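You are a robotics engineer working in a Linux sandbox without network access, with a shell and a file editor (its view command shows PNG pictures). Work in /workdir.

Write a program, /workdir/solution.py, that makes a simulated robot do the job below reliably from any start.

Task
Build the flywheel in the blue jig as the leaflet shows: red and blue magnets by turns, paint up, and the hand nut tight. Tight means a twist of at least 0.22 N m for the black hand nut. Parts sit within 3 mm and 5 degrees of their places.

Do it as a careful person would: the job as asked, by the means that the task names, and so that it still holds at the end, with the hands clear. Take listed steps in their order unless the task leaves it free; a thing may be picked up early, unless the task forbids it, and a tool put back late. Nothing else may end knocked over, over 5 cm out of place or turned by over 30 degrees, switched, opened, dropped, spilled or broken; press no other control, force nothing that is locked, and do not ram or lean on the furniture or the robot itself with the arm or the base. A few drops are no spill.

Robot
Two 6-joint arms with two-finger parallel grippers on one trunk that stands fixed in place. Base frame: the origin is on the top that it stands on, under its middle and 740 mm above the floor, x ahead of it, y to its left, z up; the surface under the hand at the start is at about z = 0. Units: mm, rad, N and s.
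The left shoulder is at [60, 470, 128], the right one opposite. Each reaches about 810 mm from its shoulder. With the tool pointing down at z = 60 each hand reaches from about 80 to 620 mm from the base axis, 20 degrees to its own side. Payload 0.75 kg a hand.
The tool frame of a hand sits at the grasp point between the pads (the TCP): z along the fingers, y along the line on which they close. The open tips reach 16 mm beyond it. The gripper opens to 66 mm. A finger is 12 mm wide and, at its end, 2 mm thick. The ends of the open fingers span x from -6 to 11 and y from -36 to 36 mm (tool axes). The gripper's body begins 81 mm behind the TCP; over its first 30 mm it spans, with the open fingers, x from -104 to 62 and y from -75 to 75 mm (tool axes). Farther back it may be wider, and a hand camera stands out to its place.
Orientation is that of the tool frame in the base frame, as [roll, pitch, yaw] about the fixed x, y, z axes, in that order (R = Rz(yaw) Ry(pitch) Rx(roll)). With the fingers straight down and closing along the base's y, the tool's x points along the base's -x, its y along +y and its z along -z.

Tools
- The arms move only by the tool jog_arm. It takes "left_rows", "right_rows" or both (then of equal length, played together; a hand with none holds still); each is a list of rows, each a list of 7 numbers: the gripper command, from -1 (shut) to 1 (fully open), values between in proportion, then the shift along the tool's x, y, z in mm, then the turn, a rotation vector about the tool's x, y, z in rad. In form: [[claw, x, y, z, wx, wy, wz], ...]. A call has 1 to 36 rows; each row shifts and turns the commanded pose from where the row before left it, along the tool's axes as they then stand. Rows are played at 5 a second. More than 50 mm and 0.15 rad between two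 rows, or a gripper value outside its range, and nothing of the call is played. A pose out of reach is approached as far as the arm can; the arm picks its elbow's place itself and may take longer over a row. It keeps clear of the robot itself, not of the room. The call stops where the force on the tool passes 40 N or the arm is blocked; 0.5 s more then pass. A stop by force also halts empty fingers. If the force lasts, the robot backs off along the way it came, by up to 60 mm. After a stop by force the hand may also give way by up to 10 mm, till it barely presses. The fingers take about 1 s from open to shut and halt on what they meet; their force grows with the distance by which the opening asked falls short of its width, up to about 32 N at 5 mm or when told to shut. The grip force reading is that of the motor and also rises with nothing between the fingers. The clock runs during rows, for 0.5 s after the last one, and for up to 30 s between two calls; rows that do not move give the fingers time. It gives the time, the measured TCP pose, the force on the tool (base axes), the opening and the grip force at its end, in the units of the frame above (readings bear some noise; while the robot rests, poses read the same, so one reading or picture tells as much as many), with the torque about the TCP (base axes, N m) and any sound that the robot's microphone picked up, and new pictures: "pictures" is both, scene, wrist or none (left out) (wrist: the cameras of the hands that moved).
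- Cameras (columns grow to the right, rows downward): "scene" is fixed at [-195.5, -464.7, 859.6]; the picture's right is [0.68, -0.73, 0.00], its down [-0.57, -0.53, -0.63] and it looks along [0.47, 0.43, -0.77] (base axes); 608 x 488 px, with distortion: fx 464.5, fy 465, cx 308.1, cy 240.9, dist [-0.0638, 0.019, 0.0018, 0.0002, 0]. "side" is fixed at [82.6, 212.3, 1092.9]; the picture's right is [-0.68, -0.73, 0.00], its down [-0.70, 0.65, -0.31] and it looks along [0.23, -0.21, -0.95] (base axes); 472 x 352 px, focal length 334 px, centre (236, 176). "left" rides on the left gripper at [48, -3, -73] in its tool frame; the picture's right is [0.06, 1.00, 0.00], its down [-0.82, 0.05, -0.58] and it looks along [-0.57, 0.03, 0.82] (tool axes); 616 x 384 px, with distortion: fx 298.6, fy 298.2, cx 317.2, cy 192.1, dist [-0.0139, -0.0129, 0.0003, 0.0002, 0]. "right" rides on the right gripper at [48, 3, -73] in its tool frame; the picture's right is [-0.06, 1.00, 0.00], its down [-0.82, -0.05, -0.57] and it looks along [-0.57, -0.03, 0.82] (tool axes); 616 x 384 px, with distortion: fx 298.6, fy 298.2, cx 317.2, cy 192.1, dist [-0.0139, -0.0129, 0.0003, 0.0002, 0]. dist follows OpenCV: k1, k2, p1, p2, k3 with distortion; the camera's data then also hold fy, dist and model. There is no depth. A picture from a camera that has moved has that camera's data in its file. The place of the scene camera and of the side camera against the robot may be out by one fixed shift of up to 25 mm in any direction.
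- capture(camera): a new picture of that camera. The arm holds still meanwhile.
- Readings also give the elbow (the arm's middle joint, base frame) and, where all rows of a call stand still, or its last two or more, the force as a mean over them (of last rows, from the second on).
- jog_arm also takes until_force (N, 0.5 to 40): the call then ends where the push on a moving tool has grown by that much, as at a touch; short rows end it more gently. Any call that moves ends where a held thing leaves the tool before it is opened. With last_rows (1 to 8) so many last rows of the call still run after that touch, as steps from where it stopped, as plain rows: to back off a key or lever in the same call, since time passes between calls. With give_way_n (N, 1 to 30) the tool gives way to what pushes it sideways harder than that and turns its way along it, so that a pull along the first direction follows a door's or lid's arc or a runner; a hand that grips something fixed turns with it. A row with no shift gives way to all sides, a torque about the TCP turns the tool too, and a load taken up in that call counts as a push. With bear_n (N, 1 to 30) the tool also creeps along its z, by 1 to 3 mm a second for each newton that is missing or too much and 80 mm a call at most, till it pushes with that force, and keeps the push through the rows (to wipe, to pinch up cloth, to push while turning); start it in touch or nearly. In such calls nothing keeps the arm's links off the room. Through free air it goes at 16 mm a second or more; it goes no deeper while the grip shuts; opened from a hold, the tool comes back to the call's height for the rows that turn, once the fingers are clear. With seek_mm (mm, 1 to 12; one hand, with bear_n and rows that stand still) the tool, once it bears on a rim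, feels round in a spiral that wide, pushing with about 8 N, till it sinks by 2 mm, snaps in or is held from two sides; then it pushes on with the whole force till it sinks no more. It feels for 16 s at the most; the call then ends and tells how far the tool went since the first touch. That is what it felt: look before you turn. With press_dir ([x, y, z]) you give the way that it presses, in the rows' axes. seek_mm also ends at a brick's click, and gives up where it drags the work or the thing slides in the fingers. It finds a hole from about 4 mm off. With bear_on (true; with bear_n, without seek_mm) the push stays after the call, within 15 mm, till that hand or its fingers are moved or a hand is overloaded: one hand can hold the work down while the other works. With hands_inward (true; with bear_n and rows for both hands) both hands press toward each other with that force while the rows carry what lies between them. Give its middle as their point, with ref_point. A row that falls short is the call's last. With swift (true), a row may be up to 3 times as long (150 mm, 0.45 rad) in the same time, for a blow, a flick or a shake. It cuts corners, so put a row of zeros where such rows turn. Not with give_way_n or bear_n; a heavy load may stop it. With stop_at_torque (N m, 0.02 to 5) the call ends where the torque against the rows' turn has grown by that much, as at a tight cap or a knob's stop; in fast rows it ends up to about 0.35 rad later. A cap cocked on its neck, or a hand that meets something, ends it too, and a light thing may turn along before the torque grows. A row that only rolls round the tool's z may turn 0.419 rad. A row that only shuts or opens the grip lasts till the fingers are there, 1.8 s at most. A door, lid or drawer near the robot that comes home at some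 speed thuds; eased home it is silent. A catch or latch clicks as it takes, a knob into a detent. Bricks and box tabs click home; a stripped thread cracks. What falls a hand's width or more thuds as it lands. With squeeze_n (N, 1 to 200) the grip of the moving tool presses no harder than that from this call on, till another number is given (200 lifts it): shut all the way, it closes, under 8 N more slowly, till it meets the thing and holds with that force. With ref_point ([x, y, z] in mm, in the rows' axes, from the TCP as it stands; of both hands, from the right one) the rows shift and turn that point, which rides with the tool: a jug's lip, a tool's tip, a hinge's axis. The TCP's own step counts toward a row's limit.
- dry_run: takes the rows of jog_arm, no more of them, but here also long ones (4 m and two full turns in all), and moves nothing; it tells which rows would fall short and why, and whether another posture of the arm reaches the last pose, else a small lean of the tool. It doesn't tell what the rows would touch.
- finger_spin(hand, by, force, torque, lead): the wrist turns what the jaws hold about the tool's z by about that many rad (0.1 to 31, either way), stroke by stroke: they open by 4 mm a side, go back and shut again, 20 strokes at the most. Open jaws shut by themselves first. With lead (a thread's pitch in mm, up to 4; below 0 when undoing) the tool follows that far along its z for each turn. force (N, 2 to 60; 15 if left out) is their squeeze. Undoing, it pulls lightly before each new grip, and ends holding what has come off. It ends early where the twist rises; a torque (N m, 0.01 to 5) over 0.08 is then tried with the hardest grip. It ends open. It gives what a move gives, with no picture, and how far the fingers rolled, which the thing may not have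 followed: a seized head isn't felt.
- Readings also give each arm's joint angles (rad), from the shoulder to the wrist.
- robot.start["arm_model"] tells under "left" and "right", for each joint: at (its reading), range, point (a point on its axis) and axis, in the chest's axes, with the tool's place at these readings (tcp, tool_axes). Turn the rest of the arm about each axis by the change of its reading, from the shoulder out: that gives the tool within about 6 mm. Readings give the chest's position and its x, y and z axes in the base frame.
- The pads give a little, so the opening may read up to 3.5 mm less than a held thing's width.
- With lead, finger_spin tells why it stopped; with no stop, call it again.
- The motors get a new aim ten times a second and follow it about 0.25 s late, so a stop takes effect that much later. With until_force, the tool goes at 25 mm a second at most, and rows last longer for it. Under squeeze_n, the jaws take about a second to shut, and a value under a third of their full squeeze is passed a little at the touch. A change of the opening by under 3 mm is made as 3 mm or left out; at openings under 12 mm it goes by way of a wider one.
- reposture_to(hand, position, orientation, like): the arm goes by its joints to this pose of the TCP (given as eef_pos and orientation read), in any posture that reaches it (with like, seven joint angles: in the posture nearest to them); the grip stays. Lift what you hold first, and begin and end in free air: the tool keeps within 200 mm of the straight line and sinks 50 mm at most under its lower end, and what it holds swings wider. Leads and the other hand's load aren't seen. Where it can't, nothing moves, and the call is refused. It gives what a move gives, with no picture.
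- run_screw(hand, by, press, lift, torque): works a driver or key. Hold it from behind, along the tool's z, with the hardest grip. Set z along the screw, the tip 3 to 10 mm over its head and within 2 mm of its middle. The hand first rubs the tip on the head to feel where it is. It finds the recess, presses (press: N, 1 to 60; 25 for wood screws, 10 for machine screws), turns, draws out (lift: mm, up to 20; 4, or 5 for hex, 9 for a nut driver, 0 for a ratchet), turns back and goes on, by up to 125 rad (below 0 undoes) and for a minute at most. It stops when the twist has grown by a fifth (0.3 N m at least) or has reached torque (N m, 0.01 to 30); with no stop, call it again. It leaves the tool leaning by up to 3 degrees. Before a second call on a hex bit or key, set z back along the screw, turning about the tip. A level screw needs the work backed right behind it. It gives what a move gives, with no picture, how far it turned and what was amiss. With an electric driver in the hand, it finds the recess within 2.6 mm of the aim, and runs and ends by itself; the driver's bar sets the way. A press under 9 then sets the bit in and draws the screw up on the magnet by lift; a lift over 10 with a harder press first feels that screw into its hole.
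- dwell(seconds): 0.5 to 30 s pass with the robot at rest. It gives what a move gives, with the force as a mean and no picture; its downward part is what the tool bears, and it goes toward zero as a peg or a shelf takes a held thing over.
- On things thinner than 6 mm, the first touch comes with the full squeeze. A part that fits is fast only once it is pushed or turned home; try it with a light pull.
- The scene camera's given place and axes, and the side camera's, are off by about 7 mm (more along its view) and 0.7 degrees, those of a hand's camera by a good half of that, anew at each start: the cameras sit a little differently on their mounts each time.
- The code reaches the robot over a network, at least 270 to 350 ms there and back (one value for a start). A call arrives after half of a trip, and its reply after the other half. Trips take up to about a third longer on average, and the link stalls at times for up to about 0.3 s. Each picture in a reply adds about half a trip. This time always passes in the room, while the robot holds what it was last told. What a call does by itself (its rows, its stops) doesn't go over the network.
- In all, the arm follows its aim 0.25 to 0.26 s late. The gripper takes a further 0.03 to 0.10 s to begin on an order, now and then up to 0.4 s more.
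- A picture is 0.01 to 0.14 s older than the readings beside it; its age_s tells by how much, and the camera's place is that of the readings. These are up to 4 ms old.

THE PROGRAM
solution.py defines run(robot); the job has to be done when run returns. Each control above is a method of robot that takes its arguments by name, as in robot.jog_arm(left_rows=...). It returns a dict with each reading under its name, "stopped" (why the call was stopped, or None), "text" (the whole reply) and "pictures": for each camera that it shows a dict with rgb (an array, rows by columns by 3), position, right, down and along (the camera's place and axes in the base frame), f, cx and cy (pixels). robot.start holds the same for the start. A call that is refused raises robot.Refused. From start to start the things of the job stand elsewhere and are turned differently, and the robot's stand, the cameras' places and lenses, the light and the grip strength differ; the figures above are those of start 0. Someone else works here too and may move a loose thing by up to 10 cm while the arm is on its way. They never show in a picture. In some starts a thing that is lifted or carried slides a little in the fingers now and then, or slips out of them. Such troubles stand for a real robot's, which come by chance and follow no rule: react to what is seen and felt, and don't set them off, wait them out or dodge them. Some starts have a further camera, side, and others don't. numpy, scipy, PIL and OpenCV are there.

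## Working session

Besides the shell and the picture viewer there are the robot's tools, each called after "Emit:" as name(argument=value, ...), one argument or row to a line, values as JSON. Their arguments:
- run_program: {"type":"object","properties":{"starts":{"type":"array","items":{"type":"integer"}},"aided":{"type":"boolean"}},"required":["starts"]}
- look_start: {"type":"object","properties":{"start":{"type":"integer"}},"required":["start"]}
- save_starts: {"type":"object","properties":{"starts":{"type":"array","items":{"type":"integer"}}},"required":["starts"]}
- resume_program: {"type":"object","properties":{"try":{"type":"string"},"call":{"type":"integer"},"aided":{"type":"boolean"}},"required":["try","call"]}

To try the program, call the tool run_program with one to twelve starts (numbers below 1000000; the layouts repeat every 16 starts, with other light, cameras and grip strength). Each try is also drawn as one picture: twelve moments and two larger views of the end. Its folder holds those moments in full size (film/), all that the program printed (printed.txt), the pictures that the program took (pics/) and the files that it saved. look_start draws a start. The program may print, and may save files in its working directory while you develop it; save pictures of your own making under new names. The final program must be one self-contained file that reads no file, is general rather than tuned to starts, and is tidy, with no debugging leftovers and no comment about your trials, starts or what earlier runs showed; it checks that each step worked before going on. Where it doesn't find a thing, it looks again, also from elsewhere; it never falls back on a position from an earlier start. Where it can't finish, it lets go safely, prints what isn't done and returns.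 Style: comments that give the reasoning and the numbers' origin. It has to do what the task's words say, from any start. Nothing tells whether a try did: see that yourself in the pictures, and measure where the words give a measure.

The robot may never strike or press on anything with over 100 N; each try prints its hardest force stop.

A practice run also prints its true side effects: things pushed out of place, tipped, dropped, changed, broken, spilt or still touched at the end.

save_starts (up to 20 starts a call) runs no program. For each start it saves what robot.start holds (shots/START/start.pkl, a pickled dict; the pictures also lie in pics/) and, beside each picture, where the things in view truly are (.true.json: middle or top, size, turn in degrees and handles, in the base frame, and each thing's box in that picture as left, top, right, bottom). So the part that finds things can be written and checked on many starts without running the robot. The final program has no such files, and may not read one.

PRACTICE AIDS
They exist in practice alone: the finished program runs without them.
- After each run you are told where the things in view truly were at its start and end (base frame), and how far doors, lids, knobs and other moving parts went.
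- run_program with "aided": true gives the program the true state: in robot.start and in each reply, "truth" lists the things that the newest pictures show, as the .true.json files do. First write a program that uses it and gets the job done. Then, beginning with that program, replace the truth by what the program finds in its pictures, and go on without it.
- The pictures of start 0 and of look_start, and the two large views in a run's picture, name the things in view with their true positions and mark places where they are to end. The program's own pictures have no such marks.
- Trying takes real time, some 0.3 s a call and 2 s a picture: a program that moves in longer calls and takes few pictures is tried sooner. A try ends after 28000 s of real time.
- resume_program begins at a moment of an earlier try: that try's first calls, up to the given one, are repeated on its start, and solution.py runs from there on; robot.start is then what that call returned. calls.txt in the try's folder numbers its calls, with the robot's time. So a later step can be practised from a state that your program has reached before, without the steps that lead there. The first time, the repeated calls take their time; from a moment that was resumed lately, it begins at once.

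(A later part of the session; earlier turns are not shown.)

View /tmp/m.png

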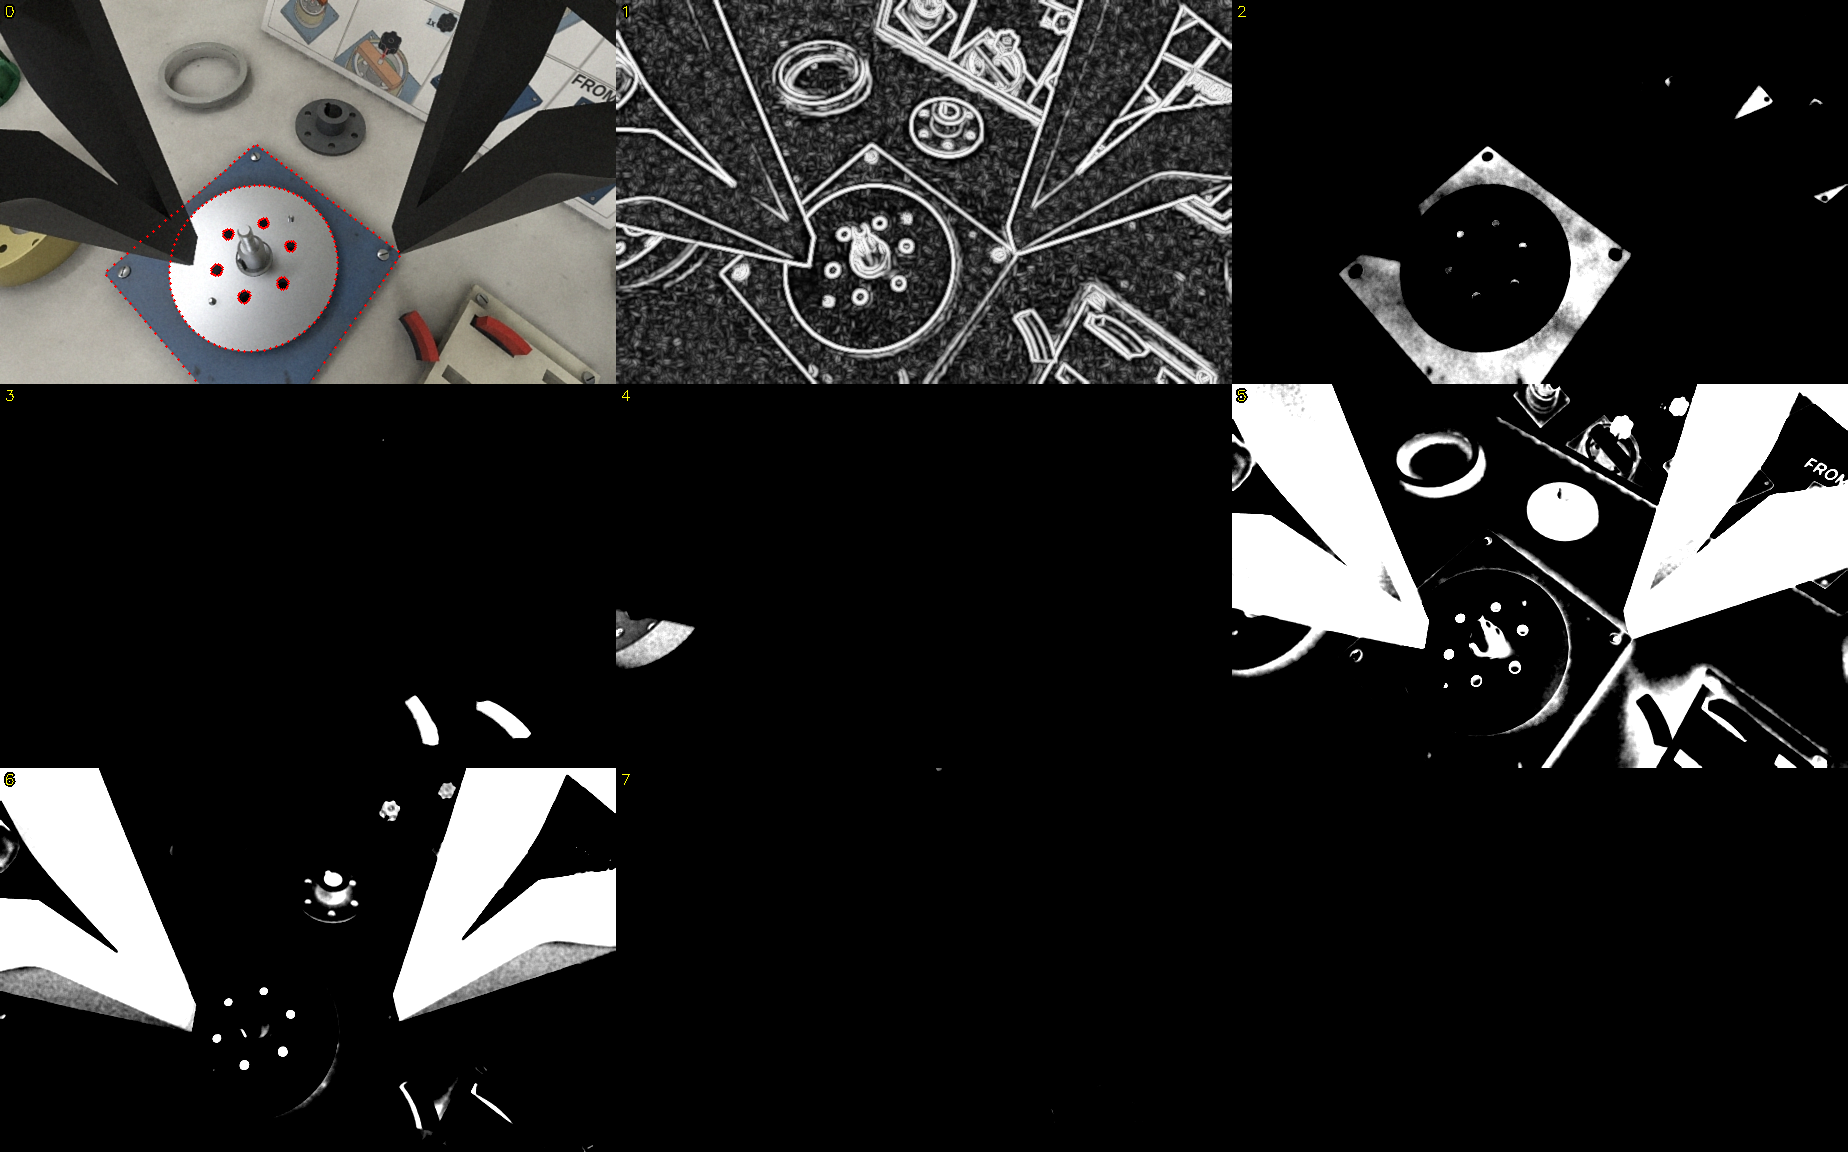

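```bash
cd /workdir; ls; ls src dev runs; cat src/a_geometry.py
```

```text
dev
pics
runs
shots
solution.py
src
start0
dev:
__pycache__
core.py
eng.py
kin.py
lib0.py
lib1.py
m2.py
m3.py
m4.py
m5.py
m6.py
meas.py
mont.py
show.py
t1.py
t2.py
t3.py
t4.py
t5.py

runs:
002_start0
003_start0
004_start0
005_start0
006_start1
006_start14
006_start2
006_start3
006_start4
006_start5
007_start0
007_start10
007_start11
007_start12
007_start13
007_start15
007_start6
007_start7
007_start8
007_start9
008_start0
008_start1
008_start3
008_start5
009_start0
009_start1
009_start3
010_start0

src:
a_geometry.py
b_shapes.py
c_vision.py
"""Builds the flywheel in the blue jig.

The arms are soft and their readings are degrees off, while the parts fit with
under half a millimetre of play. So everything is measured with the hand
cameras, by fitting edge models of the parts, and the same fits calibrate the
arms as the work goes on. Each part is found, looked at, gripped, measured in
the fingers, set in, and checked in its seat before the next is begun.

Units are mm and rad. A pose is a 4 x 4 matrix; most functions take stacks.
"""
from functools import cached_property

import cv2
import numpy as np
from scipy.spatial.transform import Rotation

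DEG = np.pi / 180
UP = np.array([0., 0., 1.])


# ---------------------------------------------------------------- geometry

def rot(axis, angle):
    """Turn about the x (0), y (1) or z (2) axis."""
    angle = np.asarray(angle, float)
    M = np.tile(np.eye(4), angle.shape + (1, 1))
    i, j = (axis + 1) % 3, (axis + 2) % 3
    M[..., i, i] = M[..., j, j] = np.cos(angle)
    M[..., j, i] = np.sin(angle)
    M[..., i, j] = -M[..., j, i]
    return M


def shift(x=0., y=0., z=0.):
    p = np.stack(np.broadcast_arrays(x, y, z), -1)
    M = np.tile(np.eye(4), p.shape[:-1] + (1, 1))
    M[..., :3, 3] = p
    return M


def inverse(M):
    out = M.copy()
    out[..., :3, :3] = M[..., :3, :3].swapaxes(-1, -2)
    out[..., :3, 3:] = -out[..., :3, :3] @ M[..., :3, 3:]
    return out


def apply(M, points):
    """Points (3 or n x 3) carried by a pose or by each of a stack of poses."""
    points = np.asarray(points, float)
    if points.ndim == 1:
        return M[..., :3, :3] @ points + M[..., :3, 3]
    return points @ M[..., :3, :3].swapaxes(-1, -2) + M[..., None, :3, 3]


def norm(v):
    return np.linalg.norm(v, axis=-1)


def unit(v):
    return v / (norm(v)[..., None] + 1e-12)


def nudged(M, d, about=(0, 0, 0)):
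    """M shifted by d[:3] and turned by d[3:], in outer axes, about its own point `about`."""
    out = np.eye(4)
    out[:3, :3] = Rotation.from_rotvec(d[3:]).as_matrix() @ M[:3, :3]
    out[:3, 3] = apply(M, about) + d[:3] - out[:3, :3] @ about
    return out


def difference(A, B, about=(0, 0, 0)):
    """The nudge that takes A to B."""
    turn = Rotation.from_matrix(B[..., :3, :3] @ A[..., :3, :3].swapaxes(-1, -2))
    return np.concatenate([apply(B, about) - apply(A, about), turn.as_rotvec()], -1)


def tilt(M):
    return np.arccos(np.clip(M[..., 2, 2], -1, 1))


def heading(M):
    """Turn about the vertical of a pose that is roughly upright."""
    return np.arctan2(M[..., 1, 0] - M[..., 0, 1], M[..., 0, 0] + M[..., 1, 1])


def wrapped(angle, period=2 * np.pi):
    return (angle + period / 2) % period - period / 2


def spread(across, along, lean, turn):
    """Standard deviations of a pose: across and along z (mm), lean and turn about z (degrees)."""
    return np.array([across, across, along, lean * DEG, lean * DEG, turn * DEG], float)


def grid(*axes):
    return np.stack(np.meshgrid(*axes, indexing="ij"), -1).reshape(-1, len(axes))


def downward(yaw, pitch):
    """Tool turned fingers down; with yaw 0 its camera looks ahead, and pitch lifts the tips ahead."""
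    return rot(2, yaw) @ rot(1, np.pi - np.asarray(pitch))


# -------------------------------------------------------------- kinematics
# Link lengths and joint ranges are those of robot.start["arm_model"].

SIDE = {"left": 1, "right": -1}
SHOULDER = {hand: np.array([60., 470. * side, 128.]) for hand, side in SIDE.items()}
AXES = (2, 1, 1, 2, 1, 2)
LINKS = shift(*np.array([[0, 0, 0], [0, 0, 0], [59.55, 0, 300], [0, 0, 200], [0, 0, 100], [0, 0, 200]]).T)
UPPER_ARM, ELBOW_OFFSET = np.hypot(59.55, 300), np.arctan2(59.55, 300)
FOREARM, HAND_LENGTH = 300., 200.
# The wrist's pitch is kept positive and off its singularity, so that there is one posture per pose.
JOINT_LOW = np.array([-3.054, -1.815, ELBOW_OFFSET + .1, -1.9, .15, -3.054])
JOINT_HIGH = np.array([3.054, 1.222, 3.107, 1.9, 2.199, 3.054])


def joint_frames(hand, q):
    """The frame of each joint, from the shoulder out. The last is the tool's."""
    M, frames = shift(*SHOULDER[hand]), []
    for j in range(6):
        M = M @ LINKS[j] @ rot(AXES[j], q[..., j])
        frames.append(M)
    return np.stack(frames, -3)


def forward(hand, q):
    return joint_frames(hand, q)[..., 5, :, :]


def two_links(r, z):
    """Shoulder and elbow angles, elbow up, for a wrist r out and z up from the shoulder."""
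    bend = np.arccos(np.clip((r * r + z * z - UPPER_ARM ** 2 - FOREARM ** 2) / (2 * UPPER_ARM * FOREARM), -1, 1))
    lead = np.arctan2(FOREARM * np.sin(bend), UPPER_ARM + FOREARM * np.cos(bend))
    return np.arctan2(r, z) - lead - ELBOW_OFFSET, bend + ELBOW_OFFSET


def solve_joints(hand, M):
    wrist = M[..., :3, 3] - HAND_LENGTH * M[..., :3, 2] - SHOULDER[hand]
    q1 = np.arctan2(wrist[..., 1], wrist[..., 0])
    q2, q3 = two_links(norm(wrist[..., :2]), wrist[..., 2])
    W = rot(1, -q2 - q3) @ rot(2, -q1) @ M
    return np.stack([q1, q2, q3, np.arctan2(W[..., 1, 2], W[..., 0, 2]), tilt(W),
                     np.arctan2(W[..., 2, 1], -W[..., 2, 0])], -1)


def joint_margin(q):
    """How far the joints are from their limits; negative where the pose is out of reach."""
    return np.minimum(q - JOINT_LOW, JOINT_HIGH - q).min(-1)


def to_polar(q):
    """Joints as wrist bearing, radius and height plus three hand angles. Moves that are
    straight in these keep the hand upright and in reach, and never wind the wrist."""
    upper, fore = q[..., 1] + ELBOW_OFFSET, q[..., 1] + q[..., 2]
    return np.stack([q[..., 0], UPPER_ARM * np.sin(upper) + FOREARM * np.sin(fore),
                     UPPER_ARM * np.cos(upper) + FOREARM * np.cos(fore),
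                     q[..., 3], fore + q[..., 4], q[..., 5]], -1)


def from_polar(c):
    q2, q3 = two_links(c[..., 1], c[..., 2])
    return np.stack([c[..., 0], q2, q3, c[..., 3], c[..., 4] - q2 - q3, c[..., 5]], -1)


# Rough masses (kg) of such an arm's links, each with its joint and its middle in that joint's frame.
MASSES = ((1, (30, 0, 206), .8), (2, (0, 0, 105), .32), (3, (0, 0, 50), .41),
          (4, (0, 0, 40), .11), (5, (-15, 0, -115), .75))


def joint_axes(frames):
    return np.stack([frames[..., j, :3, AXES[j]] for j in range(6)], -2)


def weight_torques(hand, q):
    """What the arm's own weight puts on each joint, in N m. Sag and friction grow with it."""
    frames = joint_frames(hand, q)
    axes, torques = joint_axes(frames), np.zeros(q.shape)
    for link, middle, mass in MASSES:
        lever = apply(frames[..., link, :, :], middle)[..., None, :] - frames[..., :3, 3]
        turning = lever[..., 0] * axes[..., 1] - lever[..., 1] * axes[..., 0]
        torques += 9.81e-3 * mass * turning * (np.arange(6) <= link)
    return torques
```

```bash
cd /workdir; cat src/b_shapes.py
```

```text
# ------------------------------------------------------------------ shapes
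# All sizes were measured by fitting these models to close-ups from several sides.
# A part's origin is the middle of its underside, as it sits in the flywheel.

ANY_RADIUS = (0, 0, -1e4, 1e4)


def tube(r0, r1, z0, z1, x=0., y=0., cuts=()):
    """A solid is up to six planes (normal, offset) and a ring (middle, inner and outer radius)."""
    return [(0, 0, -1, -z0), (0, 0, 1, z1), *cuts], (x, y, r0 or -1e4, r1)


def block(x0, x1, y0, y1, z0, z1, place=np.eye(4)):
    normals = np.vstack([-np.eye(3), np.eye(3)]) @ place[:3, :3].T
    return np.c_[normals, np.array([-x0, -y0, -z0, x1, y1, z1]) + normals @ place[:3, 3]], ANY_RADIUS


def arc(r, z, x=0., y=0., span=(0, 2 * np.pi), step=3.):
    """Edges are rows of a point and the edge's direction there."""
    n = max(3, round(r * (span[1] - span[0]) / step))
    a = span[0] + (span[1] - span[0]) * (np.arange(n) + .5) / n
    return np.c_[x + r * np.cos(a), y + r * np.sin(a), np.full(n, z), -np.sin(a), np.cos(a), np.zeros(n)]


def line(a, b, step=3.):
    a, b = np.array(a, float), np.array(b, float)
    n = max(2, round(norm(b - a) / step))
    return np.c_[a + np.outer((np.arange(n) + .5) / n, b - a), np.tile(unit(b - a), (n, 1))]


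def rectangle(x0, x1, y0, y1, z, step=4.):
    corners = [(x0, y0, z), (x1, y0, z), (x1, y1, z), (x0, y1, z)]
    return np.vstack([line(corners[i - 1], corners[i], step) for i in range(4)])


def carried(M, edges):
    return np.c_[apply(M, edges[:, :3]), edges[:, 3:] @ M[:3, :3].T]


def repeated(edges, n, first=0.):
    return np.vstack([carried(rot(2, first + 2 * np.pi * k / n), edges) for k in range(n)])


class Shape:
    """Solids (for hiding and for collisions), sharp edges, barrels (r, z0, z1) whose outline
    depends on the eye, and spots of known colour on the surface."""

    def __init__(self, solids, edges=(), barrels=(), spots=None):
        self.planes = np.tile([0, 0, 1, 1e4], (len(solids), 6, 1))
        for planes, (given, _) in zip(self.planes, solids):
            planes[:len(given)] = np.array(given) / norm(np.array(given)[:, :3])[:, None]
        self.rings = np.array([ring for _, ring in solids], float)
        self.edges = np.vstack([np.zeros((0, 6)), *edges])
        self.barrels, self.spots = barrels, {c: np.array(p, float)[:, :3] for c, p in (spots or {}).items()}
        points = self.edges[:, :3] if len(self.edges) else np.zeros((1, 3))
        self.middle = (points.min(0) + points.max(0)) / 2
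        self.radius = norm(points - self.middle).max() if len(self.edges) else np.inf

    def outline(self, eye):
        edges = [self.edges]
        for r, z0, z1 in self.barrels:
            half = np.arccos(min(r / (norm(eye[:2]) + 1e-9), 1))
            if half > .3:
                side = line((r, 0, z0), (r, 0, z1), max(1.2, r / 12))
                edges += [carried(rot(2, np.arctan2(eye[1], eye[0]) + a), side) for a in (-half, half)]
        return np.vstack(edges)

    def distance(self, points):
        """Lower bound on the distance to the shape; negative inside it."""
        flat = points.reshape(-1, 3)
        best = np.full(len(flat), np.inf)
        for planes, (x, y, r0, r1) in zip(self.planes, self.rings):
            d = (planes[:, :3] @ flat.T - planes[:, 3:]).max(0)
            r = np.hypot(flat[:, 0] - x, flat[:, 1] - y)
            best = np.minimum(best, np.maximum(d, np.maximum(r - r1, r0 - r)))
        return best.reshape(points.shape[:-1])

    def hides(self, points, eye, skin=.12):
        """Whether the shape, less a skin so that it spares its own edges, lies between point and eye."""
        rays = eye - points
        room = self.planes[..., 3:] - skin - self.planes[..., :3] @ points.T
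        rate = self.planes[..., :3] @ rays.T + 1e-9
        t = room / rate
        enter = np.maximum(np.where(rate < 0, t, 0).max(1), 0)
        leave = np.minimum(np.where(rate > 0, t, 1).min(1), 1)
        start = points[:, :2] - self.rings[:, None, :2]
        a, b, c = (rays[:, :2] ** 2).sum(-1) + 1e-9, (start * rays[:, :2]).sum(-1), (start ** 2).sum(-1)
        first, last, least = (np.sqrt(abs(a * t * t + 2 * b * t + c))
                              for t in (enter, leave, np.clip(-b / a, enter, leave)))
        return ((enter < leave) & (least < self.rings[:, 3:] - skin)
                & (np.maximum(first, last) > self.rings[:, 2:3] + skin)).any(0)


def rivet_holes(r, z):
    return repeated(arc(r, z, 27, step=1.8), 6, 30 * DEG)


DISC_TOP, SHAFT_TOP, STUD_TOP = 36., 63., 91.
JIG = Shape(
    [block(-79.7, 79.7, -79.7, 79.7, 0, 20), tube(0, 59, 0, DISC_TOP), tube(0, 12.8, 0, 39),
     tube(0, 8.5, 0, SHAFT_TOP - 2), tube(0, 4, 0, STUD_TOP), block(-11.2, 0, -2, 2, 0, 57)],
    [rectangle(-79.7, 79.7, -79.7, 79.7, 20, 6), arc(59, DISC_TOP, step=4), rivet_holes(3.9, DISC_TOP)],
    spots={"blue": np.vstack([rectangle(-72, 72, -72, 72, 20, 24), repeated(line((50, 50, 20), (62, 62, 20), 6), 4)])})
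KEY_SPOTS = np.array([[-11.2, 0, z] for z in (44, 47, 50, 53)], float)

CUP = Shape(
    [tube(52.2, 55.5, 0, 32), tube(53.6, 55, 0, 34), tube(13.4, 55.5, 0, 4)],
    [arc(55.3, 33.3, step=5), arc(55.3, .5, step=6), arc(13.4, 4), rivet_holes(3.4, 4),
     repeated(arc(2.45, 4, 39.2, step=1), 2)],
    [(55.5, 3, 31)], {"brass": np.vstack([arc(20, 4, step=12), arc(46, 4, step=20), arc(55.5, 17, step=20)])})

HUB = Shape(
    [tube(8.83, 36, 0, 5), tube(8.83, 15.45, 0, 24)],
    [arc(36, 5, step=4), arc(36, 0, step=5), rivet_holes(3.43, 5), arc(15.45, 24),
     arc(8.83, 24, span=(-2.85, 2.85), step=2), line((-8.8, 2.4, 24), (-11.7, 2.4, 24), .7),
     line((-8.8, -2.4, 24), (-11.7, -2.4, 24), .7), line((-11.7, -2.2, 24), (-11.7, 2.2, 24), .7)],
    [(15.45, 8, 23)], {"grey": np.vstack([arc(33, 5, step=14), arc(13.5, 24, step=10)])})

RIVET = Shape(
    [tube(0, 5.5, 17, 21.3), tube(0, 4.8, 17, 22), tube(0, 3, 2.5, 17), tube(0, 1.8, 0, 17)],
    [arc(4.8, 22, step=1.3), arc(5.5, 17, step=1.5), arc(1.8, 0, step=2)],
    [(5.5, 17.3, 21), (3, 3, 17)])

RIB = np.vstack([line((51.5, s, 3), (51.5, s, 21), 4) for s in (-2, 2)]
                + [line((45.5, s, 22), (51.5, s, 22), 1.6) for s in (-2, 2)] + [line((51.5, -1.6, 23), (51.5, 1.6, 23))])
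CAGE = Shape(
    [tube(42.6, 44.6, 0, 26), tube(42.6, 51.5, 0, 1.5)]
    + [block(43, 51.5, -2, 2, 0, 22, rot(2, (22.5 + 45 * k) * DEG)) for k in range(8)],
    [arc(51.5, .7, step=5), arc(44.6, 25.5, step=5), arc(42.6, 0, step=5), repeated(RIB, 8, 22.5 * DEG)],
    spots={"green": np.vstack([arc(42.6, 13, step=16), arc(43.6, 26, step=16), repeated(arc(44.6, 13, span=(-.2, .2)), 8),
                               repeated(line((47, 0, 22), (50, 0, 22)), 8, 22.5 * DEG)])})

# A magnet is an arc of the ring that the eight make; its origin is the arc's middle and x points outward.
POCKET_RADIUS, MAGNET_ANGLE = 48.4, 18.55 * DEG


def magnet_shape(colour):
    a, x = MAGNET_ANGLE, -POCKET_RADIUS
    inner, outer = POCKET_RADIUS - 3, POCKET_RADIUS + 3
    edges = [arc(r, z, x, span=(-a, a), step=2.5) for r in (inner, outer) for z in (0, 11, 24)]
    spots = {colour: [arc(POCKET_RADIUS, 24, x, span=(-.9 * a, .9 * a), step=4)], "black": []}
    for name, z in ((colour, 20), (colour, 15), ("black", 7), ("black", 3)):
        spots[name] += [arc(r, z, x, span=(-.9 * a, .9 * a), step=6) for r in (inner, outer)]
    spots["black"].append(arc(POCKET_RADIUS, 0, x, span=(-.9 * a, .9 * a), step=4))
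    for end in (-a, a):
        face = [line((inner, 0, z), (outer, 0, z), 2) for z in (0, 11, 24)]
        face += [line((r, 0, 0), (r, 0, 24), 2.5) for r in (inner, outer)]
        edges.append(carried(shift(x) @ rot(2, end), np.vstack(face)))
    ends = [(-np.sin(a), s * np.cos(a), 0, POCKET_RADIUS * np.sin(a)) for s in (-1, 1)]
    return Shape([tube(inner, outer, 0, 24, x, cuts=ends)], edges, spots={c: np.vstack(p) for c, p in spots.items()})


LINER = Shape(
    [tube(40, 42, 0, 15), tube(40.4, 47.5, 14.5, 16)],
    [arc(47.5, 15.6, step=4), arc(40.4, 16, step=4), arc(40, 0, step=5), arc(41.6, 0, step=5)], [(42, 3, 13)])

BAR_END = np.arcsin(12 / 50.5)
BAR = Shape(
    [tube(4.4, 50.5, 0, 12, cuts=[(0, -1, 0, 12), (0, 1, 0, 12)])],
    [arc(4.4, z, step=1.5) for z in (0, 12)]
    + [repeated(np.vstack([line((-49, 12, z), (49, 12, z), 4), arc(50.5, z, span=(-BAR_END, BAR_END), step=2)]), 2)
       for z in (0, 12)],
    spots={"orange": np.vstack([rectangle(-45, 45, -8, 8, z, 12) for z in (0, 12)] + [rectangle(-49, 49, -12, 12, 6, 12)])})

# The nut's knob is a disc with six lobes, the first along x, over a brass boss.
NUT_RADIUS = 18.3
NUT = Shape(
    [tube(4.3, 15, 8, 22), tube(4, 8.5, 0, 9)]
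    + [block(10, NUT_RADIUS - .3, -4, 4, 8, 22, rot(2, 60 * k * DEG)) for k in range(6)],
    [arc(4.3, 22, step=2), arc(8.5, 0)]
    + [repeated(arc(NUT_RADIUS, z, span=(-13 * DEG, 13 * DEG), step=1.8), 6) for z in (8, 22)]
    + [repeated(arc(6.55, z, 21.55, span=(130 * DEG, 230 * DEG), step=2), 6, 30 * DEG) for z in (8, 22)],
    spots={"black": np.vstack([arc(8, 22, step=8), arc(13, 22, step=8), arc(13, 8, step=8),
                               repeated(line((NUT_RADIUS, 0, 11), (NUT_RADIUS, 0, 19), 4), 6)])})


def rack_shape(half_x, half_y, top, openings, hollows):
    """A tray with a flange at each end that is screwed down in its corners."""
    ends = half_x + 14
    shape = Shape([block(-half_x, half_x, -half_y, half_y, 0, top), block(-ends, ends, -half_y, half_y, 0, FLANGE_TOP)],
                  [rectangle(-half_x, half_x, -half_y, half_y, top, 6), rectangle(-ends, ends, -half_y, half_y, FLANGE_TOP, 8),
                   *openings])
    shape.screws = np.c_[grid([7 - ends, ends - 7], [9 - half_y, half_y - 9]), np.full(4, FLANGE_TOP + 1)]
    shape.hollows, shape.top = hollows, top
    return shape


FLANGE_TOP = 5.
SLOTS, SOCKETS = grid([-63, -21, 21, 63], [-28, 28]), grid([-40, 0, 40], [-18, 18])
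MAGNET_RACK = rack_shape(75.5, 52, 15, [rectangle(x - 4.5, x + 4.5, y - 17.2, y + 17.2, 15, 5) for x, y in SLOTS], SLOTS)
RIVET_RACK = rack_shape(52, 30, 15, [arc(3.5, 15, x, y, step=1.8) for x, y in SOCKETS], SOCKETS)

# Fingers, in the tool frame: where the pads end, and how the faces slope back from there.
TIP, PAD_NEAR, PAD_FAR, TIP_THICKNESS = 14.1, 8.74, -1.26, 1.63
NEAR_SLOPE, FAR_SLOPE, OUTER_SLOPE, INNER_SLOPE = .197, .36, .457, .1
PAD_MIDDLE = (PAD_NEAR + PAD_FAR) / 2
FULL_OPENING = 66.


def finger_point(opening, side, near, outer, back):
    x = PAD_NEAR + NEAR_SLOPE * back if near else PAD_FAR - FAR_SLOPE * back
    y = TIP_THICKNESS + OUTER_SLOPE * back if outer else INNER_SLOPE * back
    return x, side * (opening / 2 - .12 + y), TIP - back


def finger_shape(opening):
    solids, edges, y = [], [], opening / 2 - .12
    for s in (-1, 1):
        solids.append(([(0, 0, 1, TIP), (0, 0, -1, 66), (1, 0, NEAR_SLOPE, PAD_NEAR + NEAR_SLOPE * TIP),
                        (-1, 0, FAR_SLOPE, FAR_SLOPE * TIP - PAD_FAR), (0, -s, -INNER_SLOPE, -y - INNER_SLOPE * TIP),
                        (0, s, OUTER_SLOPE, y + TIP_THICKNESS + OUTER_SLOPE * TIP)], ANY_RADIUS))
        solids.append(block(-40, 27.5, *sorted((s * (y + 5), s * (y + 60))), -66, -36))  # the finger's root
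        edges += [line(finger_point(opening, s, 0, 0, 0), finger_point(opening, s, 1, 0, 0), 1),
                  line(finger_point(opening, s, 0, 0, 0), finger_point(opening, s, 0, 0, 45), 2),
                  line(finger_point(opening, s, 1, 1, 0), finger_point(opening, s, 1, 1, 35), 2)]
    return Shape(solids, edges)
```

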